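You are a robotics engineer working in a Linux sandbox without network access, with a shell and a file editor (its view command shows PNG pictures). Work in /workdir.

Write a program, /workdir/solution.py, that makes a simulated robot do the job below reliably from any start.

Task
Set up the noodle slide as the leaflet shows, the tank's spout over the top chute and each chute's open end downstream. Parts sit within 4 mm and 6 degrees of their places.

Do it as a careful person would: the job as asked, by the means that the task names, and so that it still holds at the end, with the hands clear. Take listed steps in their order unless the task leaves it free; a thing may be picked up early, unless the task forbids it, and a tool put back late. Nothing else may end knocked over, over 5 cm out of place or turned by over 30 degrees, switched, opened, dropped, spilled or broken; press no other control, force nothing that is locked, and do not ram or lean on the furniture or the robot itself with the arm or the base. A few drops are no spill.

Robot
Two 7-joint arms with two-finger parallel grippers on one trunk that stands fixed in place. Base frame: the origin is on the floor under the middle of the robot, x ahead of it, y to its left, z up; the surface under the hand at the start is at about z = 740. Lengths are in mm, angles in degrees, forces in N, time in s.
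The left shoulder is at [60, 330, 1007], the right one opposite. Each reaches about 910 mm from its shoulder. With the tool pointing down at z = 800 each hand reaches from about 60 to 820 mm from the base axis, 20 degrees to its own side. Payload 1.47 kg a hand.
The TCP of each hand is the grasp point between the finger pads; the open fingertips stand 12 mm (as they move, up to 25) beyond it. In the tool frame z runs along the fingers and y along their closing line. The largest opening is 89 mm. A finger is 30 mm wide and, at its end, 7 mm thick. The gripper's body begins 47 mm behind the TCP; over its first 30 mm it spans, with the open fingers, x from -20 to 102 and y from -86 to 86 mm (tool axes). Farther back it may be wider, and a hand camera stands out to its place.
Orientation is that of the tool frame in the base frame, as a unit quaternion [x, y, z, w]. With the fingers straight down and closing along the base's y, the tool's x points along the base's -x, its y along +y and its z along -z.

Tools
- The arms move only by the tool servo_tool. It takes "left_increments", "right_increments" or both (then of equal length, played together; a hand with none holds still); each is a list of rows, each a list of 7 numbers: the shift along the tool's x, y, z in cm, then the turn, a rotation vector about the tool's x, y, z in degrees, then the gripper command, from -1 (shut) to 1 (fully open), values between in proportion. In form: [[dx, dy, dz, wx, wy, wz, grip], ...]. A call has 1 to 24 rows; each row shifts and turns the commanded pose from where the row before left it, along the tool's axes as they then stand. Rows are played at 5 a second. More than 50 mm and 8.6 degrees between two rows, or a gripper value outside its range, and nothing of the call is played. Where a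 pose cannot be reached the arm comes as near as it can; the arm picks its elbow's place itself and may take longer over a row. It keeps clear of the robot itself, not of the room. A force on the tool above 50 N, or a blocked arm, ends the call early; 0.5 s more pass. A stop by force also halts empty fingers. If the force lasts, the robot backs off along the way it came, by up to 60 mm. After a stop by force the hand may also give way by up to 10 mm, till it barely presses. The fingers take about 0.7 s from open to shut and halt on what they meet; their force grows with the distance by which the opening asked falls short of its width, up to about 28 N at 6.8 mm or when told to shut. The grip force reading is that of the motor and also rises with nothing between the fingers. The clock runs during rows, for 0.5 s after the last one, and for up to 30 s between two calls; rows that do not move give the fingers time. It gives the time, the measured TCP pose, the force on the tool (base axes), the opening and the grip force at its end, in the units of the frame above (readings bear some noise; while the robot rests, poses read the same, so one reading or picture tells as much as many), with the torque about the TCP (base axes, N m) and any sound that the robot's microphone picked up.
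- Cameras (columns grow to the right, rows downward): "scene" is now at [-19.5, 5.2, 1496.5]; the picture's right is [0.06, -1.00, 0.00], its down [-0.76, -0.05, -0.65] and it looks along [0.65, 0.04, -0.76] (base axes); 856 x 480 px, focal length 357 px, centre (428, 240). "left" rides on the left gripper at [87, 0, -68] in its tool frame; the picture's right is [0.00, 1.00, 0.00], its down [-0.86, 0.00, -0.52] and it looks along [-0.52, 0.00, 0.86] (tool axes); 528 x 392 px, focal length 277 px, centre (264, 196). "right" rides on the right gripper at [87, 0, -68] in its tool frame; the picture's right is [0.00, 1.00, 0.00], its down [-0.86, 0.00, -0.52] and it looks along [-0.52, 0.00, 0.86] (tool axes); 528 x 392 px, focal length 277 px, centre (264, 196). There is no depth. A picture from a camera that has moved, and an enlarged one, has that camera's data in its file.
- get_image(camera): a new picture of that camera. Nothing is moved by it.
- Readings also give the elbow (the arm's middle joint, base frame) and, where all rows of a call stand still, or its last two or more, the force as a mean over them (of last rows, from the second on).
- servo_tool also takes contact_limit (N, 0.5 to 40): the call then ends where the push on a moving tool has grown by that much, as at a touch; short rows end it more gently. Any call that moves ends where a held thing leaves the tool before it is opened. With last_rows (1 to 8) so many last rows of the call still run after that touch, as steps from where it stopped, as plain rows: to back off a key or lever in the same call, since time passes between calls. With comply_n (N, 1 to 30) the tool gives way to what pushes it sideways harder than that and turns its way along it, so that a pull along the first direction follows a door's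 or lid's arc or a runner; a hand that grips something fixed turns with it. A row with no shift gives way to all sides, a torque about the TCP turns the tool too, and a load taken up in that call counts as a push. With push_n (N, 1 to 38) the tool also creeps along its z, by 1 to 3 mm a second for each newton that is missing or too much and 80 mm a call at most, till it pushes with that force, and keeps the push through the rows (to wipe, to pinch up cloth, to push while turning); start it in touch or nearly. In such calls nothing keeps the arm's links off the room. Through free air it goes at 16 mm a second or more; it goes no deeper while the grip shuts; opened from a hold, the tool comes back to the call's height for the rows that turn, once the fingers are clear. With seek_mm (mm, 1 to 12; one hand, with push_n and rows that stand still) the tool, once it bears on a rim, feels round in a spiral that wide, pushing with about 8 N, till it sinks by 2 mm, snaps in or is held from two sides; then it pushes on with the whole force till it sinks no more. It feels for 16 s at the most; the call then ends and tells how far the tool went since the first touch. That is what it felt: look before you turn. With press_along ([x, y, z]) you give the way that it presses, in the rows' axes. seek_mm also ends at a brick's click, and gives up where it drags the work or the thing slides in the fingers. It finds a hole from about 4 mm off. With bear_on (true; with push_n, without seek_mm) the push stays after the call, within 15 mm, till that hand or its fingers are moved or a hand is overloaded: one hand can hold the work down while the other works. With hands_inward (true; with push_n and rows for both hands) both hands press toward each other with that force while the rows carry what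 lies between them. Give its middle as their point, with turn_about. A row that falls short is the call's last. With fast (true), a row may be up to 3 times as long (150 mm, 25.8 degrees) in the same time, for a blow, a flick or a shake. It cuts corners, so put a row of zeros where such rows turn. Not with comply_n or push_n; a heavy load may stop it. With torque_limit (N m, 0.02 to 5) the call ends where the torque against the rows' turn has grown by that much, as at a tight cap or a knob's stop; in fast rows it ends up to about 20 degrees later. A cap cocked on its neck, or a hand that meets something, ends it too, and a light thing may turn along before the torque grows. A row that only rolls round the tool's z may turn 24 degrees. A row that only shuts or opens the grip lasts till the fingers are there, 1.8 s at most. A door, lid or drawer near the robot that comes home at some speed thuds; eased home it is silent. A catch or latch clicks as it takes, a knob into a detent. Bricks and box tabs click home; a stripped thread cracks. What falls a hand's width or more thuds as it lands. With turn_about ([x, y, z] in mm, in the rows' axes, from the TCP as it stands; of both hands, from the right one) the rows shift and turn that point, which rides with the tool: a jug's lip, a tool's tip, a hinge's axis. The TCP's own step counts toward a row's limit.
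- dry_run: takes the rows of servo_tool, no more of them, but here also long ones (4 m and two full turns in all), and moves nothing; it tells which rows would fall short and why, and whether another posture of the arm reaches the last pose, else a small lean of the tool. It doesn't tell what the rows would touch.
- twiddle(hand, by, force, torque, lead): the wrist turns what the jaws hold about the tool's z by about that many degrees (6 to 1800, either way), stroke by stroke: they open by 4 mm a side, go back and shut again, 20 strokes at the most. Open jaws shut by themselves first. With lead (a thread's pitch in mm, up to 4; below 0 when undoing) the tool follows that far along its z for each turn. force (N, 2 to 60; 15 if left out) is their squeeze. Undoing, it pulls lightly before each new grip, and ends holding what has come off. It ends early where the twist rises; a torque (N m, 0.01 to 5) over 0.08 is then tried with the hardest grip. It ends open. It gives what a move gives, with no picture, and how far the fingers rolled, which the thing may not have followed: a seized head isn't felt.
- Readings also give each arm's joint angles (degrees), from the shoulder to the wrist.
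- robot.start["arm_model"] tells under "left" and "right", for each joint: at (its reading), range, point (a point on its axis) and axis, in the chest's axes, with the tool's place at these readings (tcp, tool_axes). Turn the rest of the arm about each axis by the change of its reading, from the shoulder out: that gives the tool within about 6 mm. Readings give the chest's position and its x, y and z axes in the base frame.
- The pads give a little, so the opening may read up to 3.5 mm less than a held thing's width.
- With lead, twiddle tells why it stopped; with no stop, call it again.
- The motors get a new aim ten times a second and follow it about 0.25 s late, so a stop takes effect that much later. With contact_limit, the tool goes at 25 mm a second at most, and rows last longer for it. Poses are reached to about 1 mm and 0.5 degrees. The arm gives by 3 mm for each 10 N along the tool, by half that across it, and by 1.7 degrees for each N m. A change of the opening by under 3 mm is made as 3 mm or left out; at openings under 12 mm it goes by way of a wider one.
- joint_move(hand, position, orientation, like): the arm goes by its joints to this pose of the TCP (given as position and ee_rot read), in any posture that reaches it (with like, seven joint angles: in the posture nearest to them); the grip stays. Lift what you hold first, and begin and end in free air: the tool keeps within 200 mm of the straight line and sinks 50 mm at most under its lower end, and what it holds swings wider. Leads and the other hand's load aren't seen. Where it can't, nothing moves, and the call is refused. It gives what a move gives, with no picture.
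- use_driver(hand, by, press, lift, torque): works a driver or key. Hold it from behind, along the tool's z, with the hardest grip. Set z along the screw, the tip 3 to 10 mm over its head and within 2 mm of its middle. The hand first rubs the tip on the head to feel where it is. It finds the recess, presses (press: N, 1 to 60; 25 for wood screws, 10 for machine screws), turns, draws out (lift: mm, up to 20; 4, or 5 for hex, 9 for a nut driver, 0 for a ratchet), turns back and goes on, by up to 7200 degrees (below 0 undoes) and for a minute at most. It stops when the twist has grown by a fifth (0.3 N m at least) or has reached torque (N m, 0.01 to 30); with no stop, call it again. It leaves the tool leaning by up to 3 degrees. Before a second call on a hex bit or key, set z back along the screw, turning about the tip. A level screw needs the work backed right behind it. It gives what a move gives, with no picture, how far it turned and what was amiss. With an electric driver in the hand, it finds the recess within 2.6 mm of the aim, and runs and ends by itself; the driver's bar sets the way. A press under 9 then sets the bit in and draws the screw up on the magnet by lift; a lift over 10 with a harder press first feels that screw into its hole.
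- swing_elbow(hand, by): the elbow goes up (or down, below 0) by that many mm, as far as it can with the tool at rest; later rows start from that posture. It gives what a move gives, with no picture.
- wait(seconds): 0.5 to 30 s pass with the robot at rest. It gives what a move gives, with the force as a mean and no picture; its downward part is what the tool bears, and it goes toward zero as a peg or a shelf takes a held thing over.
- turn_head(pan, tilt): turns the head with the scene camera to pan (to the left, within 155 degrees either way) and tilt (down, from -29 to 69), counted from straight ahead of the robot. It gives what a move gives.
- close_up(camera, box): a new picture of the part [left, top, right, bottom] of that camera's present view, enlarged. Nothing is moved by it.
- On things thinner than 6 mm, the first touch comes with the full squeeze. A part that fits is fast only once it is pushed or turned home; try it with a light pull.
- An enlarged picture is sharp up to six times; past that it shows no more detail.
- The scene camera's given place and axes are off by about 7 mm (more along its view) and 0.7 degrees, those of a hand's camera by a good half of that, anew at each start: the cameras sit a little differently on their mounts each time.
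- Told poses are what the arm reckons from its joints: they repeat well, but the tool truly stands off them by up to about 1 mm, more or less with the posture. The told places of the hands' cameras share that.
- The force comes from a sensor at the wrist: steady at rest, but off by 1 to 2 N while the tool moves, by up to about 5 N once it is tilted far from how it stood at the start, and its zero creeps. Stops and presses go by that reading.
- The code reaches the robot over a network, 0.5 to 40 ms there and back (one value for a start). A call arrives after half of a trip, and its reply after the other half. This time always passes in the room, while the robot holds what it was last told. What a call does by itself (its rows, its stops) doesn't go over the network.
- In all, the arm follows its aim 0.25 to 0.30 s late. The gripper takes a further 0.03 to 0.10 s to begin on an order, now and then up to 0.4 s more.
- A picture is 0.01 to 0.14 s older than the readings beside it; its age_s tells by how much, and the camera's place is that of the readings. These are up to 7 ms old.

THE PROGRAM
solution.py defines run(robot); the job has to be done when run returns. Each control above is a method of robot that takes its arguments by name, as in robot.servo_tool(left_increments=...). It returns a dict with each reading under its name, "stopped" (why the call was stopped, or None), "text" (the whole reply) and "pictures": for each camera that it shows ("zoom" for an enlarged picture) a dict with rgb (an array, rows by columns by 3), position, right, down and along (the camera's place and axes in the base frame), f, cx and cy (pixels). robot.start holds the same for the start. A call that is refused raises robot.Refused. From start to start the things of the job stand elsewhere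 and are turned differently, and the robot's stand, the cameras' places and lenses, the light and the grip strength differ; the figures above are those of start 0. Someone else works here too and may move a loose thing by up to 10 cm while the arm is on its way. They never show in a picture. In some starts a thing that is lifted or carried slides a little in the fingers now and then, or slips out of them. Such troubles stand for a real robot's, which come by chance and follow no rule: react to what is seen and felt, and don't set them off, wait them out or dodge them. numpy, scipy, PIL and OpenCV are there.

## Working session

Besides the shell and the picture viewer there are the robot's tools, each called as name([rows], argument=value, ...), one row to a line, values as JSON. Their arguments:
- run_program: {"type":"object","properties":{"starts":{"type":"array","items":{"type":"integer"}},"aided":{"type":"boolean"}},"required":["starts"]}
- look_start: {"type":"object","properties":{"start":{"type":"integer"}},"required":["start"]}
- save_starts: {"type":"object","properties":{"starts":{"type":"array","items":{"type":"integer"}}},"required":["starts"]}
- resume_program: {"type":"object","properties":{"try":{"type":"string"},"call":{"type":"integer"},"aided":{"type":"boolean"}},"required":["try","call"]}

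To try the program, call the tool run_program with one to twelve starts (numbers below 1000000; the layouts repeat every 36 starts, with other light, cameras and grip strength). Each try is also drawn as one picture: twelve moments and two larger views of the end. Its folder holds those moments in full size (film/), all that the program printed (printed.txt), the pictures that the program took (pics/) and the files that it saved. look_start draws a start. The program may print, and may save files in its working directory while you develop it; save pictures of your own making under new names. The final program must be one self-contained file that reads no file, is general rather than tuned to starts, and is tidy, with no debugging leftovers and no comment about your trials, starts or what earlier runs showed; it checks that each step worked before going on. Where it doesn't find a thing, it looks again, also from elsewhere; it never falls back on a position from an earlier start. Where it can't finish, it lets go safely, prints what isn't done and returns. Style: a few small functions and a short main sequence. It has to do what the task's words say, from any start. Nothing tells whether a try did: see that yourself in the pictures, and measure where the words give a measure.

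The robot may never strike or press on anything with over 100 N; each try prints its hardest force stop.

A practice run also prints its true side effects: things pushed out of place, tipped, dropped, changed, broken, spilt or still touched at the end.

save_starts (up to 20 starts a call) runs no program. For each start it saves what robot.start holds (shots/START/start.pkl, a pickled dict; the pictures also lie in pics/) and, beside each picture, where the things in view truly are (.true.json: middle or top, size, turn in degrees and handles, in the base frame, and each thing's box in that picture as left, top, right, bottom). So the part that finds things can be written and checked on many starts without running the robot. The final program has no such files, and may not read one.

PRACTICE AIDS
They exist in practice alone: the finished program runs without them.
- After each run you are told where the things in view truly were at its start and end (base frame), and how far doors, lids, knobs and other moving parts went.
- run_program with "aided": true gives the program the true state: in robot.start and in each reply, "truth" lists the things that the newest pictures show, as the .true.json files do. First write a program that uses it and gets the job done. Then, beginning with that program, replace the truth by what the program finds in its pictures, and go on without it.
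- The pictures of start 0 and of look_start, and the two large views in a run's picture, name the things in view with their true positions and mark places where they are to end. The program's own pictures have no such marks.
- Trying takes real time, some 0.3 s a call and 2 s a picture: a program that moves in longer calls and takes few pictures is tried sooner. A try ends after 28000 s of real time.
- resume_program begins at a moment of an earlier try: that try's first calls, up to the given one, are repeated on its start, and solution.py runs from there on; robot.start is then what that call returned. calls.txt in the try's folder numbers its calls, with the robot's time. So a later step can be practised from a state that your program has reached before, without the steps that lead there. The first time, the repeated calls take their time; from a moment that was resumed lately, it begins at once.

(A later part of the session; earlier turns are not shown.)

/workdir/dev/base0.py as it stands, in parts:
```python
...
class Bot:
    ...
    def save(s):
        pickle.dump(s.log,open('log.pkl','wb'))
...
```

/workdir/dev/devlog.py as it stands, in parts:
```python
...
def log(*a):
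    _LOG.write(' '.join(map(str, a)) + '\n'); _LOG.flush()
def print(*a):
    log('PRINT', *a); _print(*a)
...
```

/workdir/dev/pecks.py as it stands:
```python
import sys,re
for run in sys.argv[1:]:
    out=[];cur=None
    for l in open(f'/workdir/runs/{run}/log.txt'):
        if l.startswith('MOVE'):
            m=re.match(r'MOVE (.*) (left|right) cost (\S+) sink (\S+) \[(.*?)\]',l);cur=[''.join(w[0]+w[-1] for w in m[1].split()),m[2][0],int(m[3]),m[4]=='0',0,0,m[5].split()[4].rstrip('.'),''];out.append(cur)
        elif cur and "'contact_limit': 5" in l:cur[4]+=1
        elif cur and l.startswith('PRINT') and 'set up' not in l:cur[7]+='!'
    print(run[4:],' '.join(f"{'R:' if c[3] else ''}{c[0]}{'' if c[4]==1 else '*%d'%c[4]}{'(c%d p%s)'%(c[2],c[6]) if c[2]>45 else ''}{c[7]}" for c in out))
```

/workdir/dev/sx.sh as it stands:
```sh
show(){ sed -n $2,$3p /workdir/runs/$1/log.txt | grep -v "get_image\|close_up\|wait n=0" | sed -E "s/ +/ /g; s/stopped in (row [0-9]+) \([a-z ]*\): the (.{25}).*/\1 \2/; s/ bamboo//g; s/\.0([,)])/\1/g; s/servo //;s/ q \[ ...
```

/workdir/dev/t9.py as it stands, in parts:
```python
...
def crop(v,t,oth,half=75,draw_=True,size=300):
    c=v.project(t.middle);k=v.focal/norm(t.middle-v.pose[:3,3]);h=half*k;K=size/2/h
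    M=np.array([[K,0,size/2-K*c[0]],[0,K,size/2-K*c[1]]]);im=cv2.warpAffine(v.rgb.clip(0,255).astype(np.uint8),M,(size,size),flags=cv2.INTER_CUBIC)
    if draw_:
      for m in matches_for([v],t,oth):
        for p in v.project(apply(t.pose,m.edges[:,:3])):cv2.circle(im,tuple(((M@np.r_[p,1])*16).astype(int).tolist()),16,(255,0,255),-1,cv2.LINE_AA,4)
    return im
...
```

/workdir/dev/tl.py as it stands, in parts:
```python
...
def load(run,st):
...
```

run_program(starts=[21,24,57,73,74,76,79,80], aided=true)

```text
start 21: the program ran to its end; ended at 874 s after 681 calls; force stops 0; side effects: none; picture: runs/019_start21/film.png
truly, at the start (base frame, mm): noodle slide board middle [590.0, 81.0, 754.0], turned -89.0 degrees; short bamboo post middle [407.0, 105.0, 784.0], turned -122.0 degrees; short bamboo post middle [738.0, -389.0, 784.0], turned 100.0 degrees; medium bamboo post middle [686.0, -265.0, 812.0], turned -90.0 degrees; medium bamboo post middle [686.0, -315.0, 812.0], turned -90.0 degrees; long bamboo post middle [737.0, -190.0, 834.0], turned -90.0 degrees; long bamboo post middle [738.0, -240.0, 834.0], turned -90.0 degrees; longest bamboo post middle [738.0, -290.0, 855.0], turned -90.0 degrees; long bamboo chute middle [548.0, 337.0, 766.0], turned -170.0 degrees; short bamboo chute middle [567.0, 585.0, 765.0], turned 91.0 degrees; long bamboo chute middle [551.0, 429.0, 766.0], turned -176.0 degrees; catch pail middle [530.0, -194.0, 762.0], turned -82.0 degrees; woven strainer middle [566.0, -346.0, 760.0], turned -82.0 degrees; dipping cup middle [417.0, -94.0, 765.0], turned 42.0 degrees; dipping cup middle [402.0, -194.0, 765.0], turned 2.0 degrees; bamboo water tank middle [677.0, 571.0, 775.0], turned -161.0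 degrees
truly, at the end (base frame, mm): noodle slide board middle [590.0, 81.0, 754.0], turned -89.0 degrees; short bamboo post middle [531.0, -30.0, 790.0], turned -136.0 degrees; short bamboo post middle [528.0, 109.0, 790.0], turned 42.0 degrees; medium bamboo post middle [576.0, -54.0, 812.0], turned -73.0 degrees; long bamboo post middle [651.0, 143.0, 834.0], turned -133.0 degrees; long bamboo post middle [655.0, 3.0, 834.0], turned 1.0 degrees; longest bamboo post middle [648.0, 232.0, 855.0], turned -13.0 degrees; long bamboo chute middle [652.0, 72.0, 938.0], turned -88.0 degrees; short bamboo chute middle [612.0, -54.0, 894.0], turned -178.0 degrees; long bamboo chute middle [529.0, 40.0, 850.0], turned 92.0 degrees; catch pail middle [540.0, 198.0, 786.0], turned -95.0 degrees; woven strainer middle [539.0, 200.0, 803.0], turned -8.0 degrees; dipping cup middle [591.0, 99.0, 789.0], turned 58.0 degrees; dipping cup middle [595.0, 25.0, 789.0], turned 86.0 degrees; bamboo water tank middle [649.0, 214.0, 989.0], turned -89.0 degrees; tank lid middle [648.0, 231.0, 1031.0], turned 103.0 degrees
the cup is not where it was
The noodle slide is set up.

start 24: the program ran to its end; ended at 858 s after 677 calls; force stops 0; side effects: none; picture: runs/019_start24/film.png
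truly, at the start (base frame, mm): noodle slide board middle [520.0, 90.0, 754.0], turned -90.0 degrees; short bamboo post middle [703.0, -277.0, 784.0], turned 113.0 degrees; short bamboo post middle [681.0, -90.0, 784.0], turned 178.0 degrees; medium bamboo post middle [585.0, -262.0, 812.0], turned -91.0 degrees; medium bamboo post middle [585.0, -312.0, 812.0], turned -91.0 degrees; long bamboo post middle [638.0, -187.0, 834.0], turned -91.0 degrees; long bamboo post middle [638.0, -237.0, 834.0], turned -91.0 degrees; longest bamboo post middle [637.0, -287.0, 855.0], turned -91.0 degrees; long bamboo chute middle [511.0, 346.0, 766.0], turned 180.0 degrees; short bamboo chute middle [441.0, 574.0, 765.0], turned -169.0 degrees; long bamboo chute middle [515.0, 415.0, 766.0], turned -3.0 degrees; catch pail middle [462.0, -208.0, 762.0], turned 94.0 degrees; woven strainer middle [707.0, -424.0, 760.0], turned -172.0 degrees; dipping cup middle [328.0, -215.0, 765.0], turned -18.0 degrees; dipping cup middle [354.0, -27.0, 765.0], turned 34.0 degrees; bamboo water tank middle [639.0, 530.0, 775.0], turned -2.0 degrees
truly, at the end (base frame, mm): noodle slide board middle [520.0, 90.0, 754.0], turned -90.0 degrees; short bamboo post middle [458.0, 120.0, 790.0], turned 23.0 degrees; short bamboo post middle [457.0, -21.0, 790.0], turned -151.0 degrees; medium bamboo post middle [502.0, -45.0, 812.0], turned -91.0 degrees; medium bamboo post middle [573.0, -46.0, 812.0], turned -135.0 degrees; long bamboo post middle [582.0, 10.0, 834.0], turned -121.0 degrees; long bamboo post middle [582.0, 150.0, 834.0], turned -60.0 degrees; longest bamboo post middle [582.0, 240.0, 855.0], turned -46.0 degrees; long bamboo chute middle [458.0, 49.0, 850.0], turned 90.0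 degrees; short bamboo chute middle [538.0, -46.0, 894.0], turned -180.0 degrees; long bamboo chute middle [581.0, 80.0, 938.0], turned -90.0 degrees; catch pail middle [472.0, 207.0, 786.0], turned 109.0 degrees; woven strainer middle [473.0, 208.0, 803.0], turned -94.0 degrees; dipping cup middle [522.0, 108.0, 789.0], turned 28.0 degrees; dipping cup middle [523.0, 35.0, 789.0], turned 49.0 degrees; bamboo water tank middle [582.0, 222.0, 989.0], turned -89.0 degrees
stopped in row 3 (right hand): the force on the tool changed by as much as was asked; the commanded pose now lies on the row's line, as far along as the tool got
the tank is not where it was
The noodle slide is set up.

start 57: the program ran to its end; ended at 860 s after 677 calls; force stops 0; side effects: none; picture: runs/019_start57/film.png
truly, at the start (base frame, mm): noodle slide board middle [590.0, 81.0, 754.0], turned -89.0 degrees; short bamboo post middle [407.0, 105.0, 784.0], turned -122.0 degrees; short bamboo post middle [738.0, -389.0, 784.0], turned 100.0 degrees; medium bamboo post middle [686.0, -265.0, 812.0], turned -90.0 degrees; medium bamboo post middle [686.0, -315.0, 812.0], turned -90.0 degrees; long bamboo post middle [737.0, -190.0, 834.0], turned -90.0 degrees; long bamboo post middle [738.0, -240.0, 834.0], turned -90.0 degrees; longest bamboo post middle [738.0, -290.0, 855.0], turned -90.0 degrees; long bamboo chute middle [548.0, 337.0, 766.0], turned -170.0 degrees; short bamboo chute middle [567.0, 585.0, 765.0], turned 91.0 degrees; long bamboo chute middle [551.0, 429.0, 766.0], turned -176.0 degrees; catch pail middle [530.0, -194.0, 762.0], turned -82.0 degrees; woven strainer middle [566.0, -346.0, 760.0], turned -82.0 degrees; dipping cup middle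 [417.0, -94.0, 765.0], turned 42.0 degrees; dipping cup middle [402.0, -194.0, 765.0], turned 2.0 degrees; bamboo water tank middle [677.0, 571.0, 775.0], turned -161.0 degrees
truly, at the end (base frame, mm): noodle slide board middle [590.0, 81.0, 754.0], turned -89.0 degrees; short bamboo post middle [532.0, -30.0, 790.0], turned -137.0 degrees; short bamboo post middle [527.0, 109.0, 790.0], turned 42.0 degrees; medium bamboo post middle [577.0, -55.0, 812.0], turned -73.0 degrees; long bamboo post middle [651.0, 142.0, 834.0], turned -118.0 degrees; long bamboo post middle [654.0, 2.0, 834.0], turned 1.0 degrees; longest bamboo post middle [649.0, 232.0, 855.0], turned -13.0 degrees; long bamboo chute middle [653.0, 72.0, 938.0], turned -89.0 degrees; short bamboo chute middle [612.0, -54.0, 894.0], turned -178.0 degrees; long bamboo chute middle [530.0, 40.0, 850.0], turned 92.0 degrees; catch pail middle [540.0, 197.0, 786.0], turned -95.0 degrees; woven strainer middle [541.0, 197.0, 803.0], turned -21.0 degrees; dipping cup middle [592.0, 98.0, 789.0], turned 59.0 degrees; dipping cup middle [594.0, 25.0, 789.0], turned 48.0 degrees; bamboo water tank middle [648.0, 215.0, 989.0], turned -89.0 degrees; tank lid middle [649.0, 233.0, 1031.0], turned 103.0 degrees
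The noodle slide is set up.

start 73: the program ran to its end; ended at 800 s after 625 calls; force stops 0; side effects: none; picture: runs/019_start73/film.png
truly, at the start (base frame, mm): noodle slide board middle [557.0, 10.0, 754.0], turned -88.0 degrees; short bamboo post middle [820.0, -308.0, 784.0], turned 165.0 degrees; short bamboo post middle [732.0, -115.0, 784.0], turned -69.0 degrees; medium bamboo post middle [649.0, -367.0, 812.0], turned -89.0 degrees; medium bamboo post middle [650.0, -417.0, 812.0], turned -89.0 degrees; long bamboo post middle [700.0, -291.0, 834.0], turned -89.0 degrees; long bamboo post middle [701.0, -341.0, 834.0], turned -89.0 degrees; longest bamboo post middle [702.0, -391.0, 855.0], turned -89.0 degrees; long bamboo chute middle [582.0, 246.0, 766.0], turned -180.0 degrees; short bamboo chute middle [544.0, 452.0, 765.0], turned 170.0 degrees; long bamboo chute middle [514.0, 318.0, 766.0], turned -176.0 degrees; catch pail middle [507.0, -299.0, 762.0], turned -92.0 degrees; woven strainer middle [492.0, -438.0, 760.0], turned 160.0 degrees; dipping cup middle [457.0, -583.0, 765.0], turned -136.0 degrees; dipping cup middle [377.0, -92.0, 765.0], turned 50.0 degrees; bamboo water tank middle [848.0, 315.0, 775.0], turned 89.0 degrees
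truly, at the end (base frame, mm): noodle slide board middle [557.0, 10.0, 754.0], turned -88.0 degrees; short bamboo post middle [493.0, 37.0, 790.0], turned -147.0 degrees; short bamboo post middle [499.0, -103.0, 790.0], turned -50.0 degrees; medium bamboo post middle [546.0, -126.0, 812.0], turned -72.0 degrees; medium bamboo post middle [615.0, -123.0, 812.0], turned -12.0 degrees; long bamboo post middle [622.0, -67.0, 834.0], turned -71.0 degrees; long bamboo post middle [617.0, 72.0, 834.0], turned -117.0 degrees; longest bamboo post middle [612.0, 162.0, 855.0], turned -35.0 degrees; long bamboo chute middle [496.0, -33.0, 850.0], turned 92.0 degrees; short bamboo chute middle [580.0, -124.0, 894.0], turned -177.0 degrees; long bamboo chute middle [620.0, 2.0, 938.0], turned -88.0 degrees; catch pail middle [505.0, 125.0, 786.0], turned -61.0 degrees; woven strainer middle [505.0, 125.0, 803.0], turned -139.0 degrees; dipping cup middle [559.0, 28.0, 789.0], turned -28.0 degrees; dipping cup middle [562.0, -46.0, 789.0], turned 81.0 degrees; bamboo water tank middle [613.0, 145.0, 989.0], turned -88.0 degrees
The noodle slide is set up.

start 74: the program ran to its end; ended at 952 s after 808 calls; force stops 0; side effects: none; picture: runs/019_start74/film.png
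truly, at the start (base frame, mm): noodle slide board middle [577.0, 47.0, 754.0], turned -91.0 degrees; short bamboo post middle [410.0, 61.0, 784.0], turned 153.0 degrees; short bamboo post middle [460.0, -508.0, 784.0], turned 64.0 degrees; medium bamboo post middle [701.0, -347.0, 812.0], turned -87.0 degrees; medium bamboo post middle [703.0, -397.0, 812.0], turned -87.0 degrees; long bamboo post middle [749.0, -270.0, 834.0], turned -87.0 degrees; long bamboo post middle [751.0, -320.0, 834.0], turned -87.0 degrees; longest bamboo post middle [754.0, -369.0, 855.0], turned -87.0 degrees; long bamboo chute middle [561.0, 283.0, 766.0], turned -178.0 degrees; short bamboo chute middle [570.0, 571.0, 765.0], turned -140.0 degrees; long bamboo chute middle [496.0, 403.0, 766.0], turned -170.0 degrees; catch pail middle [538.0, -233.0, 762.0], turned -83.0 degrees; woven strainer middle [580.0, -408.0, 760.0], turned -91.0 degrees; dipping cup middle [401.0, -161.0, 765.0], turned 77.0 degrees; dipping cup middle [410.0, -329.0, 765.0], turned 42.0 degrees; bamboo water tank middle [682.0, 435.0, 775.0], turned 91.0 degrees
truly, at the end (base frame, mm): noodle slide board middle [577.0, 47.0, 754.0], turned -91.0 degrees; short bamboo post middle [515.0, 78.0, 790.0], turned 123.0 degrees; short bamboo post middle [514.0, -63.0, 790.0], turned 124.0 degrees; medium bamboo post middle [559.0, -88.0, 812.0], turned -88.0 degrees; long bamboo post middle [641.0, 106.0, 834.0], turned 2.0 degrees; long bamboo post middle [639.0, -34.0, 834.0], turned -5.0 degrees; longest bamboo post middle [641.0, 196.0, 855.0], turned -42.0 degrees; long bamboo chute middle [640.0, 36.0, 938.0], turned -90.0 degrees; short bamboo chute middle [594.0, -89.0, 894.0], turned 180.0 degrees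; long bamboo chute middle [514.0, 7.0, 850.0], turned 89.0 degrees; catch pail middle [531.0, 166.0, 786.0], turned -23.0 degrees; woven strainer middle [531.0, 167.0, 803.0], turned -78.0 degrees; dipping cup middle [580.0, -9.0, 789.0], turned 106.0 degrees; dipping cup middle [579.0, 65.0, 789.0], turned 119.0 degrees; bamboo water tank middle [640.0, 179.0, 989.0], turned -90.0 degrees; tank lid middle [641.0, 197.0, 1031.0], turned -112.0 degrees
the strainer is not where it was
the strainer slipped out
the longest post cannot be set down as it is held
the longest post cannot be set down as it is held
the longest post cannot be set down as it is held
The noodle slide is set up.

start 76: the program ran to its end; ended at 745 s after 595 calls; force stops 0; side effects: none; picture: runs/019_start76/film.png
truly, at the start (base frame, mm): noodle slide board middle [531.0, 94.0, 754.0], turned 177.0 degrees; short bamboo post middle [714.0, -203.0, 784.0], turned 25.0 degrees; short bamboo post middle [724.0, -110.0, 784.0], turned -176.0 degrees; medium bamboo post middle [581.0, -197.0, 812.0], turned -90.0 degrees; medium bamboo post middle [581.0, -247.0, 812.0], turned -90.0 degrees; long bamboo post middle [634.0, -122.0, 834.0], turned -90.0 degrees; long bamboo post middle [633.0, -172.0, 834.0], turned -90.0 degrees; longest bamboo post middle [633.0, -222.0, 855.0], turned -90.0 degrees; long bamboo chute middle [471.0, 329.0, 766.0], turned 145.0 degrees; short bamboo chute middle [440.0, 550.0, 765.0], turned 180.0 degrees; long bamboo chute middle [552.0, 474.0, 766.0], turned -176.0 degrees; catch pail middle [480.0, -116.0, 762.0], turned -76.0 degrees; woven strainer middle [562.0, -358.0, 760.0], turned -161.0 degrees; dipping cup middle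 [367.0, -98.0, 765.0], turned -73.0 degrees; dipping cup middle [360.0, -251.0, 765.0], turned -174.0 degrees; bamboo water tank middle [590.0, 587.0, 775.0], turned 100.0 degrees
truly, at the end (base frame, mm): noodle slide board middle [531.0, 94.0, 754.0], turned 177.0 degrees; short bamboo post middle [424.0, 161.0, 790.0], turned 68.0 degrees; short bamboo post middle [563.0, 154.0, 790.0], turned -164.0 degrees; medium bamboo post middle [396.0, 117.0, 812.0], turned -33.0 degrees; medium bamboo post middle [393.0, 47.0, 812.0], turned 12.0 degrees; long bamboo post middle [588.0, 29.0, 834.0], turned -108.0 degrees; long bamboo post middle [448.0, 36.0, 834.0], turned -63.0 degrees; longest bamboo post middle [678.0, 25.0, 855.0], turned -77.0 degrees; long bamboo chute middle [494.0, 157.0, 850.0], turned -3.0 degrees; short bamboo chute middle [395.0, 82.0, 894.0], turned 87.0 degrees; long bamboo chute middle [519.0, 31.0, 938.0], turned 177.0 degrees; catch pail middle [651.0, 136.0, 786.0], turned -49.0 degrees; woven strainer middle [652.0, 135.0, 803.0], turned -133.0 degrees; dipping cup middle [476.0, 96.0, 789.0], turned -76.0 degrees; dipping cup middle [550.0, 93.0, 789.0], turned -147.0 degrees; bamboo water tank middle [660.0, 25.0, 989.0], turned 177.0 degrees
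The noodle slide is set up.

start 79: the program ran to its end; ended at 780 s after 623 calls; force stops 0; side effects: none; picture: runs/019_start79/film.png
truly, at the start (base frame, mm): noodle slide board middle [510.0, 145.0, 754.0], turned 72.0 degrees; short bamboo post middle [502.0, -425.0, 784.0], turned 87.0 degrees; short bamboo post middle [291.0, -265.0, 784.0], turned 163.0 degrees; medium bamboo post middle [577.0, -255.0, 812.0], turned -92.0 degrees; medium bamboo post middle [575.0, -305.0, 812.0], turned -92.0 degrees; long bamboo post middle [631.0, -182.0, 834.0], turned -92.0 degrees; long bamboo post middle [629.0, -232.0, 834.0], turned -92.0 degrees; longest bamboo post middle [628.0, -282.0, 855.0], turned -92.0 degrees; long bamboo chute middle [466.0, 408.0, 766.0], turned -178.0 degrees; short bamboo chute middle [424.0, 623.0, 765.0], turned 3.0 degrees; long bamboo chute middle [421.0, 491.0, 766.0], turned 172.0 degrees; catch pail middle [420.0, -152.0, 762.0], turned -87.0 degrees; woven strainer middle [466.0, -292.0, 760.0], turned -86.0 degrees; dipping cup middle [280.0, -79.0, 765.0], turned -84.0 degrees; dipping cup middle [289.0, 35.0, 765.0], turned -87.0 degrees; bamboo water tank middle [635.0, 547.0, 775.0], turned -8.0 degrees
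truly, at the end (base frame, mm): noodle slide board middle [510.0, 145.0, 754.0], turned 72.0 degrees; medium bamboo post middle [568.0, 267.0, 812.0], turned -50.0 degrees; medium bamboo post middle [500.0, 289.0, 812.0], turned -109.0 degrees; long bamboo post middle [432.0, 107.0, 834.0], turned -109.0 degrees; long bamboo post middle [476.0, 239.0, 834.0], turned -49.0 degrees; longest bamboo post middle [405.0, 21.0, 855.0], turned -58.0 degrees; long bamboo chute middle [455.0, 174.0, 938.0], turned 72.0 degrees; short bamboo chute middle [535.0, 278.0, 894.0], turned -17.0 degrees; long bamboo chute middle [582.0, 163.0, 850.0], turned -108.0 degrees; catch pail middle [520.0, 18.0, 786.0], turned -75.0 degrees; woven strainer middle [521.0, 19.0, 803.0], turned -74.0 degrees; dipping cup middle [526.0, 200.0, 789.0], turned -87.0 degrees; dipping cup middle [504.0, 128.0, 789.0], turned -75.0 degrees; bamboo water tank middle [410.0, 39.0, 989.0], turned 72.0 degrees; tank lid middle [405.0, 22.0, 1031.0], turned 49.0 degrees
The noodle slide is set up.

start 80: the program ran to its end; ended at 730 s after 589 calls; force stops 0; side effects: none; picture: runs/019_start80/film.png
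truly, at the start (base frame, mm): noodle slide board middle [463.0, 30.0, 754.0], turned -91.0 degrees; short bamboo post middle [493.0, -238.0, 784.0], turned -45.0 degrees; short bamboo post middle [666.0, -116.0, 784.0], turned 84.0 degrees; medium bamboo post middle [544.0, -315.0, 812.0], turned -90.0 degrees; medium bamboo post middle [544.0, -365.0, 812.0], turned -90.0 degrees; long bamboo post middle [596.0, -240.0, 834.0], turned -90.0 degrees; long bamboo post middle [596.0, -290.0, 834.0], turned -90.0 degrees; longest bamboo post middle [596.0, -340.0, 855.0], turned -90.0 degrees; long bamboo chute middle [492.0, 297.0, 766.0], turned 177.0 degrees; short bamboo chute middle [414.0, 548.0, 765.0], turned 41.0 degrees; long bamboo chute middle [412.0, 394.0, 766.0], turned -171.0 degrees; catch pail middle [766.0, -292.0, 762.0], turned -101.0 degrees; woven strainer middle [407.0, -382.0, 760.0], turned 66.0 degrees; dipping cup middle [289.0, -58.0, 765.0], turned 139.0 degrees; dipping cup middle [276.0, -334.0, 765.0], turned 91.0 degrees; bamboo water tank middle [602.0, 472.0, 775.0], turned -179.0 degrees
truly, at the end (base frame, mm): noodle slide board middle [463.0, 30.0, 754.0], turned -91.0 degrees; short bamboo post middle [398.0, -78.0, 790.0], turned -32.0 degrees; short bamboo post middle [402.0, 61.0, 790.0], turned -158.0 degrees; medium bamboo post middle [443.0, -105.0, 812.0], turned -61.0 degrees; medium bamboo post middle [513.0, -106.0, 812.0], turned -1.0 degrees; long bamboo post middle [526.0, 89.0, 834.0], turned -107.0 degrees; long bamboo post middle [524.0, -52.0, 834.0], turned -62.0 degrees; longest bamboo post middle [528.0, 179.0, 855.0], turned -47.0 degrees; long bamboo chute middle [450.0, 248.0, 767.0], turned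 -166.0 degrees; short bamboo chute middle [478.0, -105.0, 894.0], turned 179.0 degrees; long bamboo chute middle [400.0, -8.0, 850.0], turned 88.0 degrees; catch pail middle [419.0, 149.0, 786.0], turned -102.0 degrees; woven strainer middle [419.0, 151.0, 803.0], turned 137.0 degrees; dipping cup middle [466.0, 49.0, 789.0], turned 167.0 degrees; dipping cup middle [464.0, -26.0, 789.0], turned 149.0 degrees; bamboo water tank middle [602.0, 472.0, 775.0], turned -179.0 degrees
the strainer is not where it was
stopped in row 6 (left hand): the held thing left the tool; the commanded pose is now the measured one
no hand can bring the long chute to its place
no hand can bring the long chute to its place
Not in place: long chute, tank, lid
```

```bash
cd /workdir/dev; python3 pecks.py 019_start{21,24,57,73,74,76,79,80}; n=$(grep -n "held thing left" ../runs/019_start80/log.txt | head -1 | cut -d: -f1); sh sx.sh 019_start80 $((n-26)) $((n+60))
```

```text
start21 pl sr cp cp*0! cp stpt mmpt stpt mmpt lgpt lgpt R:ltpt ltpt lgce stce lgce tk R:ld(c77 p-0) ld
start24 pl sr cp cp stpt*0! stpt mmpt mmpt lgpt ltpt lgpt stpt lgce stce lgce tk*0! tk R:ld(c46 p-0) ld
start57 pl sr cp cp stpt mmpt mmpt lgpt lgpt stpt R:ltpt ltpt lgce stce lgce tk R:ld(c79 p-0) ld(c49 p1)
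start73 pl sr cp cp stpt ltpt mmpt mmpt lgpt lgpt stpt lgce stce lgce R:tk(c51 p25) tk ld(c64 p12)
start74 pl sr*0! sr*0! sr cp cp stpt stpt mmpt mmpt lgpt lgpt ltpt(c59 p25)! ltpt(c59 p25)! ltpt(c64 p25)! ltpt(c65 p25) lgce stce lgce tk R:ld(c72 p-0) ld
start76 pl sr cp cp stpt ltpt mmpt mmpt lgpt lgpt stpt lgce stce lgce tk ld(c64 p25)
start79 pl sr cp cp stpt ltpt lgpt mmpt lgpt mmpt stpt lgce stce lgce tk ld
start80 pl sr*0! sr cp cp stpt ltpt mmpt mmpt lgpt lgpt stpt lgce*0! lgce stce stce!!!
 FIT70 transfer short post sup 0.77 n176 [0.9 0.3] d [-0.75 0.4 -1.76 -0.12 0.19 0.03] at [402.1 61.6 746. ] tilt 0.1 sh [-0.6 -0.2 -0.4]
MOVE long chute left cost 5 sink 10.0 [ -4. 434. -220. 1. -0. 0.] [399.9 -8.1 824. ] cpu 89
 c437 t=527.0 n=7 r [404.3, 60.4, 1150.3] F [0.5, 0.4, 0.0] w 41.7 
 c438 t=532.4 n=24 r [284.3, -657.5, 1152.8] F [0.1, -0.1, 0.3] w 41.7 
 c439 t=533.5 n=2 r [227.1, -679.2, 1152.7] F [0.1, 0.3, 0.5] w 41.7 
 c440 t=534.2 n=1 r [230.6, -680.3, 1150.2] F [0, 0.5, 0.3] w 41.7 
 c441 t=535.2 n=1 l [230.4, 679.8, 1150.0] F [0.1, 0.2, 0.1] w 63.9 
 c442 t=538.6 n=14 l [492.4, 296.3, 1148.6] F [0, 0.3, -0.1] w 63.9 
 c443 t=540.7 n=8 l [493.1, 295.4, 857.9] F [0.6, -0.2, -0.1] w 63.9 
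 FIT71 follow_thing long chute sup 0.77 n66 [1.] d [-0.72 -0.16 0.1 0. 0. -0.06] at [492. 296.2 740.4] tilt 0.0 sh [0. 0. 0.]
 c446 t=545.4 n=8 l [492.2, 296, 786.2] F [-0.1, 0, 0.3] w 63.9 {'contact_limit': 6} 
 FIT72 follow_thing long chute sup 0.85 n46 [1.] d [ 0.49 0.03 -0.43 0. 0. 0. ] at [492.4 296.3 739.9] tilt 0.0 sh [0. 0. 0.]
 c449 t=548.1 n=1 l [492.2, 296, 786.6] F [0.5, 0, 0.5] w 43.5 
 T [('long chute', (492, 296, 766), 176, 0)]
 c450 t=549.5 n=4 l [492.2, 296.1, 819.1] F [0.2, -0.1, -0.5] w 43.5 
 T [('long chute', (492, 296, 799), 176, 0)]
 T [('long chute', (491, 296, 798), 176, 0)]
 FIT73 measure_load long chute sup 0.73 n123 [0.9] d [-0.57 -0.09 1.3 0.89 0.8 0.53] at [492.6 297.2 771.2] tilt 1.2 sh [1.5 0.6 0.3]
 c454 t=554.2 n=6 l [492.3, 296.3, 1025.9] F [-0.1, -0.2, 0.3] w 0.0 row 6 held thing left the tool;
 T [('long chute', (450, 248, 767), -166, 143)]
PRINT row 6 held thing left the tool;
 c455 t=555.6 n=1 l [492.5, 296.7, 1025.9] F [0.2, 0.1, 0.2] w 63.9 
 c456 t=557.2 n=5 l [491.5, 296.5, 1096.2] F [0.3, 0.1, 0.0] w 63.9 
 c459 t=559.2 n=2 l [492.4, 296.5, 1150.1] F [0.4, 0.1, 0.0] w 63.9 
 c460 t=562.6 n=14 l [229.6, 680.1, 1149.8] F [0.2, 0.1, 0.6] w 63.9 
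MOVE long chute left cost 20 sink 10.0 [ 10. 358. -221. -2. 25. 0.] [399.9 -8.1 824. ] cpu 104
 c467 t=576.0 n=1 l [230.1, 680.1, 1149.8] F [0.6, 0, 0.5] w 63.9 
 c468 t=578.7 n=10 l [413.2, 393, 1148.6] F [0.1, 0.2, 0.5] w 63.9 
 c469 t=580.8 n=8 l [411.5, 392.9, 855.6] F [0.3, 0.5, 0.5] w 63.9 
 FIT74 follow_thing long chute sup 0.75 n65 [1.] d [-2.12 -0.46 0.22 0. 0. -0.05] at [411.7 393.1 740.4] tilt 0.0 sh [0. 0. 0.]
 c472 t=585.4 n=8 l [410.1, 392.8, 786.4] F [0, 0.4, 0.4] w 63.9 {'contact_limit': 6} 
 FIT75 follow_thing long chute sup 0.79 n38 [0.8] d [ 0.39 -0.26 -0.31 0. 0. 0.03] at [412.1 392.8 740.1] tilt 0.0 sh [0. 0. 0.]
 c475 t=588.4 n=1 l [410.2, 392.9, 786.9] F [-0.1, 0.1, 1.7] w 43.5 
 T [('long chute', (412, 393, 766), -171, 0)]
 c476 t=589.8 n=4 l [410.7, 393.4, 818.9] F [0.3, 0.2, 0.1] w 43.5 
 T [('long chute', (413, 394, 798), -171, 0)]
 FIT76 measure_load long chute sup 0.84 n123 [0.9] d [ 0.6 0.28 0.02 -0.28 0.21 0.31] at [413.5 393.1 772.3] tilt 0.3 sh [0.1 0.4 1. ]
 c480 t=593.0 n=6 l [409.8, 393, 1031.8] F [0, 0.3, -0.2] w 43.5 
 T [('long chute', (412, 393, 1011), -171, 0)]
 c481 t=596.4 n=14 l [400, -6.3, 1031.6] F [-0.6, 0, -1.2] w 43.5 
 T [('long chute', (400, -8, 1011), 88, 0)]
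 c482 t=597.8 n=4 l [402.8, -5.5, 893.3] F [0.1, -0.5, -0.3] w 43.5 
 T [('long chute', (403, -8, 873), 89, 0)]
 T [('long chute', (403, -7, 872), 89, 0)]
 FIT77 measure_load long chute sup 0.87 n116 [0.9] d [-0.07 0.11 -0.14 0.51 -0.96 -0.25] at [402.2 -7. 846.3] tilt 1.0 sh [ 0. -0.1 -0.3]
 c486 t=600.2 n=2 l [401.1, -5.7, 886.2] F [0.2, 0.1, -0.7] w 43.5 
 T [('long chute', (401, -8, 866), 88, 1)]
 FIT78 measure_load long chute sup 0.87 n115 [0.9] d [-0.09 -0.07 0.69 0.21 -0.02 0.08] at [400.5 -8.1 839.3] tilt 0.1 sh [ 0.3 -0.2 -0.6]
 c490 t=602.6 n=2 l [400.8, -5.8, 887.0] F [-0.1, -0.1, -0.8] w 43.5 
 T [('long chute', (401, -8, 867), 88, 1)]
 c491 t=605.4 n=10 l [400.7, -6.1, 870.8] F [0.2, -0.1, 0.4] w 43.5 {'contact_limit': 5} row 10 force on the tool changed
 T [('long chute', (401, -8, 850), 88, 0)]
 c492 t=606.6 n=1 l [399.8, -5.9, 870.6] F [0.2, -0.3, 0.2] w 64.5 
 T [('long chute', (400, -8, 850), 88, 0)]
 c493 t=608.1 n=5 l [400.5, -5.4, 941.2] F [0, 0, 0.3] w 64.5 
```

View /workdir/runs/019_start80/film.png

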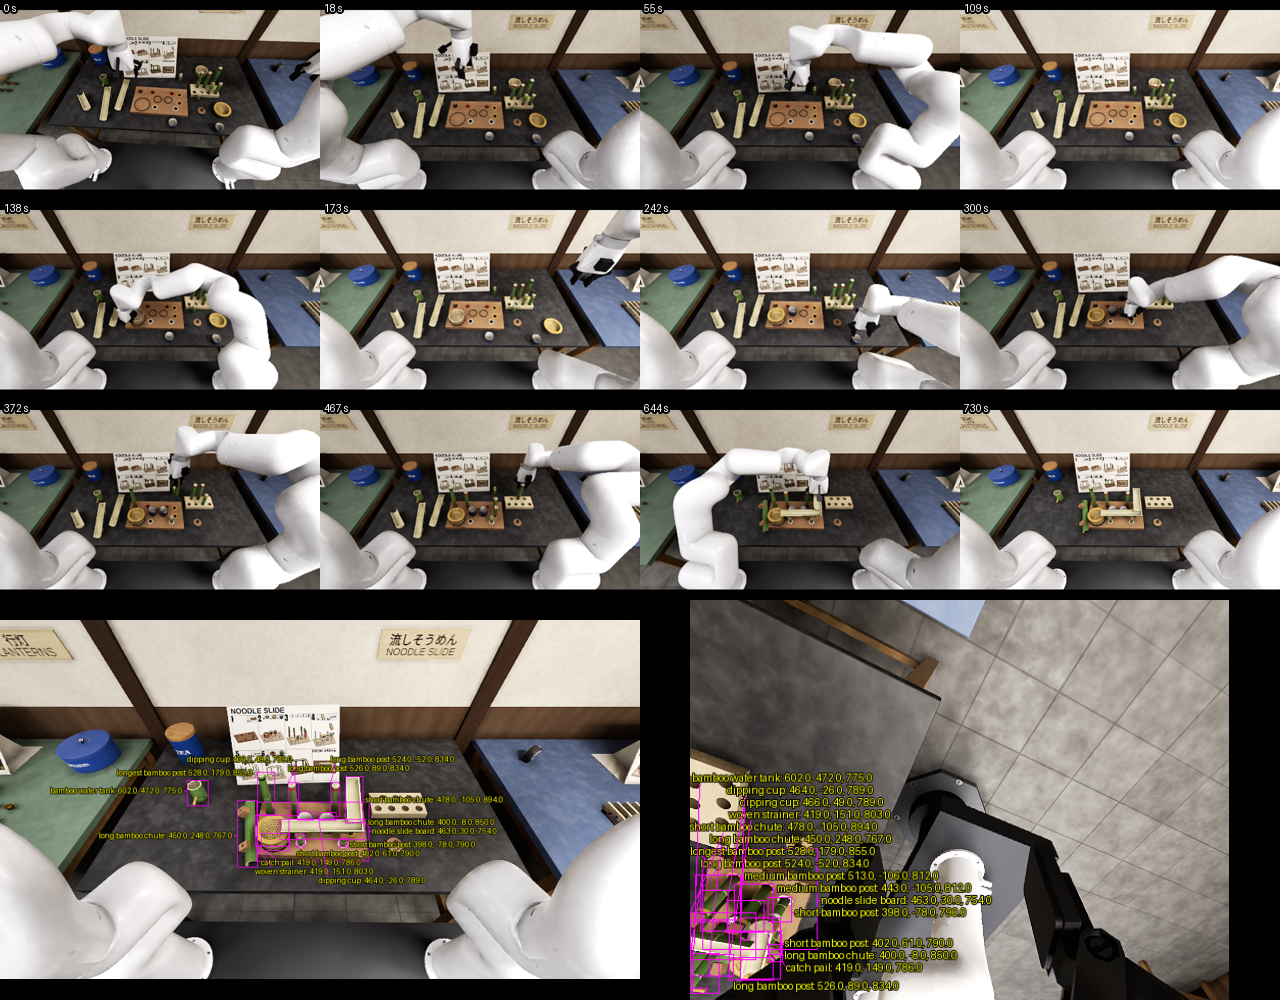

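```bash
cd /workdir/dev; n=$(grep -n "MOVE longest" ../runs/019_start74/log.txt | head -1 | cut -d: -f1); sh sx.sh 019_start74 $n $((n+260)) | grep -v "^ c[0-9]* t=[0-9.]* n=[0-9]* [lr] \[[^]]*, 11[0-9][0-9]" | grep "MOVE\|FIT\|PRINT\| T " | cut -c1-170 | head -50; echo; n=$(grep -n "PRINT stopped" ../runs/019_start24/log.txt | head -1 | cut -d: -f1); sh sx.sh 019_start24 $((n-16)) $((n+3))
```

```text
MOVE longest post right cost 59 sink 18 [ -3. 693. -62. 3. 25. 0.] [641.4 196.5 746. ] cpu 81
 FIT67 follow_thing longest post sup 0.72 n96 [0.9] d [-1.14 1.3 -0.16 0. 0. 0. ] at [ 753.7 -367.9 745.8] tilt 0.0 sh [0. 0. 0.]
 FIT68 follow_thing longest post sup 0.62 n105 [0. 1. 0.9] d [-0.13 0.07 -0.11 0. 0. 0. ] at [ 753.5 -367.8 745.7] tilt 0.0 sh [0. 0. 0.]
 T [('longest post', (754, -369, 887), -87, 0)]
 FIT69 measure_load longest post sup 0.73 n232 [0.2 1. 1. ] d [ 0.23 0.01 0.09 -0.43 0.55 -0.3 ] at [ 755.9 -368.9 778.6] tilt 0.6 sh [ 0.3 -0.6 0.6]
PRINT the longest post cannot be set down as it is held
 T [('longest post', (754, -369, 906), -87, 0)]
 T [('longest post', (630, -361, 908), -87, 0)]
 T [('longest post', (629, -360, 861), -87, 1)]
 FIT70 measure_load longest post sup 0.75 n221 [0.2 1. 0.8] d [ 0.71 -0.25 -0.67 -0.22 -0. -0.03] at [ 629.9 -358.5 752.3] tilt 0.2 sh [ 0.9 -0.4 1.3]
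 T [('longest post', (628, -361, 854), -87, 1)]
 T [('longest post', (629, -360, 854), -87, 0)]
 T [('longest post', (629, -362, 854), -87, 1)]
 T [('longest post', (630, -361, 854), -88, 0)]
 FIT71 measure_load longest post sup 0.73 n222 [0.2 1. 0.8] d [ 1.24 -0.11 -0.44 -0.31 0.11 -0.1 ] at [ 631.3 -360.2 745.6] tilt 0.3 sh [ 0.8 -0.5 1.3]
 T [('longest post', (628, -360, 854), -87, 1)]
 T [('longest post', (630, -361, 855), -87, 0)]
 T [('longest post', (629, -361, 855), -87, 1)]
 T [('longest post', (629, -361, 854), -87, 0)]
 T [('longest post', (629, -361, 849), -87, 1)]
 T [('longest post', (627, -360, 849), -87, 0)]
 FIT72 check longest post sup 0.73 n197 [1. 1. 1.] d [-2.62 -0.27 -0.28 0. 0. -0. ] at [ 627.8 -360.2 739.9] tilt 0.1 sh [0. 0. 0.]
MOVE longest post right cost 59 sink 18 [ -3. 568. -67. 3. 25. 0.] [641.4 196.5 746. ] cpu 83
 FIT73 follow_thing longest post sup 0.85 n103 [0.9] d [-3.44 1.06 0.4 0. 0. -0. ] at [ 627. -358.8 740.6] tilt 0.1 sh [0. 0. 0.]
 FIT74 follow_thing longest post sup 0.66 n111 [0. 1. 0.8] d [-0.26 -0.01 0.09 0. 0. -0. ] at [ 626.7 -358.8 740.7] tilt 0.1 sh [0. 0. 0.]
 T [('longest post', (627, -360, 880), -87, 0)]
 FIT75 measure_load longest post sup 0.74 n222 [0.3 1. 0.8] d [-0.03 -0.42 0.4 -0.27 0.58 -0.09] at [ 628.9 -359.9 771.8] tilt 0.6 sh [ 0.5 -0.2 1.1]
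PRINT the longest post cannot be set down as it is held
 T [('longest post', (629, -361, 880), -87, 1)]
 T [('longest post', (630, -361, 861), -87, 1)]
 FIT76 measure_load longest post sup 0.76 n223 [0.3 1. 0.8] d [ 0.66 -0.2 -0.27 -0.28 0.03 -0.06] at [ 630.7 -359.6 752.2] tilt 0.1 sh [ 0.9 -0.5 1.5]
 T [('longest post', (629, -361, 855), -87, 1)]
 FIT77 measure_load longest post sup 0.74 n224 [0.2 1. 0.9] d [ 1.54 0.01 -1.05 -0.33 0.07 -0.13] at [ 630. -359.7 746.1] tilt 0.1 sh [ 0.9 -0.6 1.4]
 T [('longest post', (630, -362, 849), -87, 1)]
 T [('longest post', (627, -362, 849), -87, 0)]
 FIT78 check longest post sup 0.85 n196 [1. 1. 1.] d [-2.06 -2.04 -0.55 -0. 0. -0. ] at [ 629.3 -363.6 739.5] tilt 0.4 sh [0. 0. 0.]
MOVE longest post right cost 64 sink 18 [ -3. 569. -68. -27. 25. -0.] [641.4 196.5 746. ] cpu 84
 FIT79 follow_thing longest post sup 0.80 n102 [0.9] d [-3.7 -0.62 0.2 -0. 0. -0. ] at [ 627.7 -362.2 740.3] tilt 0.4 sh [0. 0. 0.]
 FIT80 follow_thing longest post sup 0.77 n111 [0.2 1. 0.7] d [-0.31 0.42 -0.31 -0. 0. -0. ] at [ 627.4 -361.8 740. ] tilt 0.4 sh [0. 0. 0.]
 T [('longest post', (628, -362, 849), -87, 0)]
 T [('longest post', (628, -361, 881), -87, 0)]
 T [('longest post', (628, -361, 880), -87, 0)]
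 FIT81 measure_load longest post sup 0.68 n243 [0. 1. 0.7] d [ 0.81 -0.5 0.73 -0.06 0.26 -0.06] at [ 629.2 -362.4 771.1] tilt 0.7 sh [ 0.7 -0.9 0.9]
PRINT the longest post cannot be set down as it is held
 T [('longest post', (630, -361, 881), -57, 0)]
 T [('longest post', (629, -360, 860), -57, 1)]
 T [('longest post', (628, -360, 860), -57, 1)]
 FIT82 measure_load longest post sup 0.74 n222 [0.3 1. 0.8] d [ 1.2 -0.12 -0.86 -0.28 -0.07 -0.11] at [ 628.7 -359.5 751.8] tilt 0.3 sh [ 1. -0.4 1.4]
 T [('longest post', (629, -360, 854), -57, 0)]
 T [('longest post', (629, -362, 855), -57, 1)]

 T [('dipping cup', (523, 35, 789), 49, 0)]
 c176 t=267.0 n=1 r [523, 34.7, 813.5] F [0.7, -0.9, -0.2] w 76.0 
 c177 t=268.6 n=5 r [523.3, 33.7, 883.6] F [0.5, -1, -0.1] w 76.0 
 FIT25 transfer cup sup 0.94 n67 [0.8] d [ 0.19 -0.12 0.18 -0.03 -0.11 -0.03] at [522.7 35.2 763.5] tilt 0.5 sh [-0.2 -0.7 -0.2]
MOVE short post right cost 1 sink 18 [ 5. 646. -197. -5. -0. 0.] [457.4 -19.5 746. ] cpu 66
 c181 t=273.2 n=1 r [523.2, 34.2, 883.7] F [0.4, -0.7, 0.2] w 42.0 
 c182 t=274.4 n=3 r [522.8, 34.3, 982.9] F [0.7, -1, -0.3] w 42.0 
 c183 t=277.0 n=10 r [703.1, -273.5, 985.1] F [0.6, -0.3, 0.2] w 42.0 
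 c184 t=278.3 n=3 r [702.8, -276.6, 879.2] F [0.5, -0.9, -0.3] w 42.0 
 FIT26 follow_thing short post sup 0.86 n112 [0.8 0.9] d [ 0.1 -0.32 0.4 0. 0. 0. ] at [ 703.3 -275.4 740.4] tilt 0.0 sh [0. 0. 0.]
 c187 t=280.8 n=8 r [704.7, -276.7, 871.9] F [0.7, -1.3, 0.0] w 42.0 {'contact_limit': 6} row 3 force on the tool changed
PRINT row 3 force on the tool changed
 c188 t=282.5 n=5 r [703.6, -276.6, 942.4] F [0.7, -1, 0.2] w 42.0 
```

```bash
cd /workdir/dev; n=$(grep -n "PRINT stopped" ../runs/019_start24/log.txt | head -1 | cut -d: -f1); sed -n "$((n-8)),$((n+1))p" ../runs/019_start24/log.txt | cut -c1-210 | grep -v get_image; grep -n "MOVE short post" ../runs/019_start24/log.txt; python3 - <<'E'
import pickle
L=pickle.load(open('/workdir/runs/019_start24/log.pkl','rb'))
print(L[187][1]); print(L[187][2]['text'][:900])
from PIL import Image
import numpy as np
Image.fromarray(np.hstack([L[186][2]['pictures']['right']['rgb']]+[p['rgb'] for k,p in L[187][2].get('pictures',{}).items() if k=='right'])).save('/workdir/pics/m.png')
E
grep -l "PRINT stopped in row [1-5] .*force on" ../runs/01[2-9]*/log.txt
```

```text
  c181 t=273.2 servo n=1 r [523.2, 34.2, 883.7] q [  9  32  36  95 -20  60  -9] F [0.4, -0.7, 0.2] w 42.0    
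  c182 t=274.4 servo n=3 r [522.8, 34.3, 982.9] q [  9  26  38  85 -16  73 -12] F [0.7, -1.0, -0.3] w 42.0    
  c183 t=277.0 servo n=10 r [703.1, -273.5, 985.1] q [ -7  38  20  62 -12  82  11] F [0.6, -0.3, 0.2] w 42.0    
  c184 t=278.3 servo n=3 r [702.8, -276.6, 879.2] q [ -8  41  19  75 -14  66  12] F [0.5, -0.9, -0.3] w 42.0    
  c185 t=279.3 wait n=0 r [703.0, -276.9, 880.2] q [ -8  41  19  75 -14  66  12] F [0.4, -0.9, 0.1] w 42.0    
    FIT26 follow_thing short post sup 0.86 n112 [0.8 0.9] d [ 0.1  -0.32  0.4   0.    0.    0.  ] at [ 703.3 -275.4  740.4] tilt 0.0 sh [0. 0. 0.]
  c187 t=280.8 servo n=8 r [704.7, -276.7, 871.9] q [ -8  42  18  75 -14  66  12] F [0.7, -1.3, 0.0] w 42.0 {'contact_limit': 6} stopped in row 3 (right hand): the force on the tool changed by as much as was as
PRINT stopped in row 3 (right hand): the force on the tool changed by as much as was asked; the commanded pose now lies on the row's line, as far along as the tool got
  c188 t=282.5 servo n=5 r [703.6, -276.6, 942.4] q [ -7  39  19  68 -12  75  11] F [0.7, -1.0, 0.2] w 42.0    
260:MOVE short post right cost 1 sink 18 [   5.  646. -197.   -5.   -0.    0.] [457.4 -19.5 746. ] cpu 66
282:MOVE short post right cost 1 sink 18 [  21.  666. -197.   -6.   -0.    0.] [457.4 -19.5 746. ] cpu 69
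620:MOVE short post right cost 28 sink 18 [   5.  646. -197.   25.   -0.    0.] [457.1 120.5 746. ] cpu 83
{'right_increments': [[0.012630797992195162, -0.054102849396529484, 0.725785172836144, 0.11459113885988557, 0.03819704628662931, 0.03819704628662931, -0.0561797752808989], [0.012111317145163428, -0.05265941611781717, 0.7259001820985269, 0.11459113885988557, 0.03819704628662931, 0.038197046286629316, -0.0561797752808989], [0.011592723180005968, -0.051215410030963374, 0.7260119579071451, 0.11459113885988567, 0.03819704628662931, 0.03819704628662936, -0.0561797752808989], [0.0, 0.0, 0.96, 0.0, 0.0, 0.0, -0.0561797752808989], [0.0, 0.0, 0.96, 0.0, 0.0, 0.0, -0.0561797752808989], [0.0, 0.0, 0.9600000000000002, 0.0, 0.0, 0.0, -0.0561797752808989], [0.0, 0.0, 0.9599999999999997, 0.0, 0.0, 0.0, -0.0561797752808989], [0.0, 0.0, 0.9600000000000002, 0.0, 0.0, 0.0, -0.0561797752808989]], 'contact_limit': 6}
t: 280.8
left_position: [230.0, 680.4, 1150.0]
left_ee_rot: [0.848, 0.531, 0.001, 0.0]
left_ft_force: [0.2, 0.1, -0.1]
left_torque: [-0.01, 0.04, -0.01]
left_gripper_width: 31.9
left_grasp_force: 0.0
left_joint angles: [-63.3, -15.1, -0.7, 102.4, -0.1, 92.6, 0.1]
left_elbow: [48.0, 306.9, 1304.1]
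right_position: [704.7, -276.7, 871.9]
right_ee_rot: [1.0, 0.001, -0.002, 0.002]
right_ft_force: [0.7, -1.3, 0.0]
right_torque: [0.21, 0.08, -0.01]
right_gripper_width: 42.0
right_grasp_force: 0.0
right_joint angles: [-7.7, 41.6, 18.4, 75.1, -13.5, 65.6, 11.9]
right_elbow: [291.9, -345.0, 1193.2]
right joints allow a turn about the tool's z of: [180.0, -200.0]
chest position: [-0.1, -0.1, 1007.0]
chest axes: [[1.0, 0.0, 0.0], [0.0, 1.0, 0.0], [0.0, 0.0, 1.0]]
head pan, tilt: [0.0, 50.0]
stopped in row 3 (right hand): the force on the tool changed by as much as was asked; the commanded pose now l
../runs/013_start0/log.txt
../runs/019_start24/log.txt
```

```bash
cd /workdir/dev; python3 - <<'E'
import pickle,glob
L=pickle.load(open('/workdir/runs/019_start24/log.pkl','rb'))
print(L[187][2]['text'][860:1300]); print(L[187][2].get('pictures',{}).keys())
for c in (184,185,186,187,188):
    print(c,L[c][2].get('right_torque'),L[c][2].get('right_ft_force'),[(t['centre'],t['tilt']) for t in L[c][2].get('truth',[]) if 'longest' in t['name']])
from PIL import Image
import numpy as np
ps=L[187][2].get('pictures',{})
if 'scene' in ps: Image.fromarray(ps['scene']['rgb']).crop((400,40,700,260)).resize((1200,880),Image.LANCZOS).save('/workdir/pics/m.png')
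E
n=$(grep -n "PRINT stopped in row [1-5]" ../runs/013_start0/log.txt | head -1 | cut -d: -f1); sh sx.sh 013_start0 $((n-9)) $n;  grep -n "MOVE" ../runs/013_start0/log.txt | awk -F: -v n=$n '$1<n' | tail -1
```

```text
h as was asked; the commanded pose now lies on the row's line, as far along as the tool got
dict_keys([])
184 [0.14, 0.07, -0.01] [0.5, -0.9, -0.3] [([637.0, -287.0, 855.0], 0)]
185 [0.14, 0.05, -0.01] [0.4, -0.9, 0.1] [([637.0, -287.0, 855.0], 0)]
186 None None [([637.0, -287.0, 855.0], 0)]
187 [0.21, 0.08, -0.01] [0.7, -1.3, 0.0] [([637.0, -287.0, 855.0], 0)]
188 [0.15, 0.09, 0.0] [0.7, -1.0, 0.2] [([637.0, -287.0, 855.0], 0)]
MOVE medium post right cost 25 sink 18 [ 2. 573. -147. 13. 12. 0.] [650.5 -44.8 746. ] cpu 82
 c288 t=433.6 n=1 r [397, -3.7, 1057.9] F [-1.1, 0.3, 0.7] w 41.6 
 c289 t=436.3 n=11 r [632.6, -306.5, 1058.1] F [-0.5, 0.1, 0.2] w 41.6 
 c290 t=437.8 n=4 r [631.9, -308.4, 929.5] F [-0.2, -0.1, 0.0] w 41.6 
 FIT37 follow_thing medium post sup 0.39 n104 [1. 1. 0.] d [0.61 0.66 0.15 0. 0. 0. ] at [ 634.3 -306.7 746.3] tilt 0.0 sh [0. 0. 0.]
 c293 t=440.6 n=8 r [634.2, -306.9, 912.6] F [-0.4, -0.1, 1.2] w 41.6 {'contact_limit': 6} row 4 force on the tool changed
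 T [('medium post', (653, -276, 834), -110, 1)]
PRINT row 4 force on the tool changed
394:MOVE medium post right cost 25 sink 18 [   2.  573. -147.   13.   12.    0.] [650.5 -44.8 746. ] cpu 82
```

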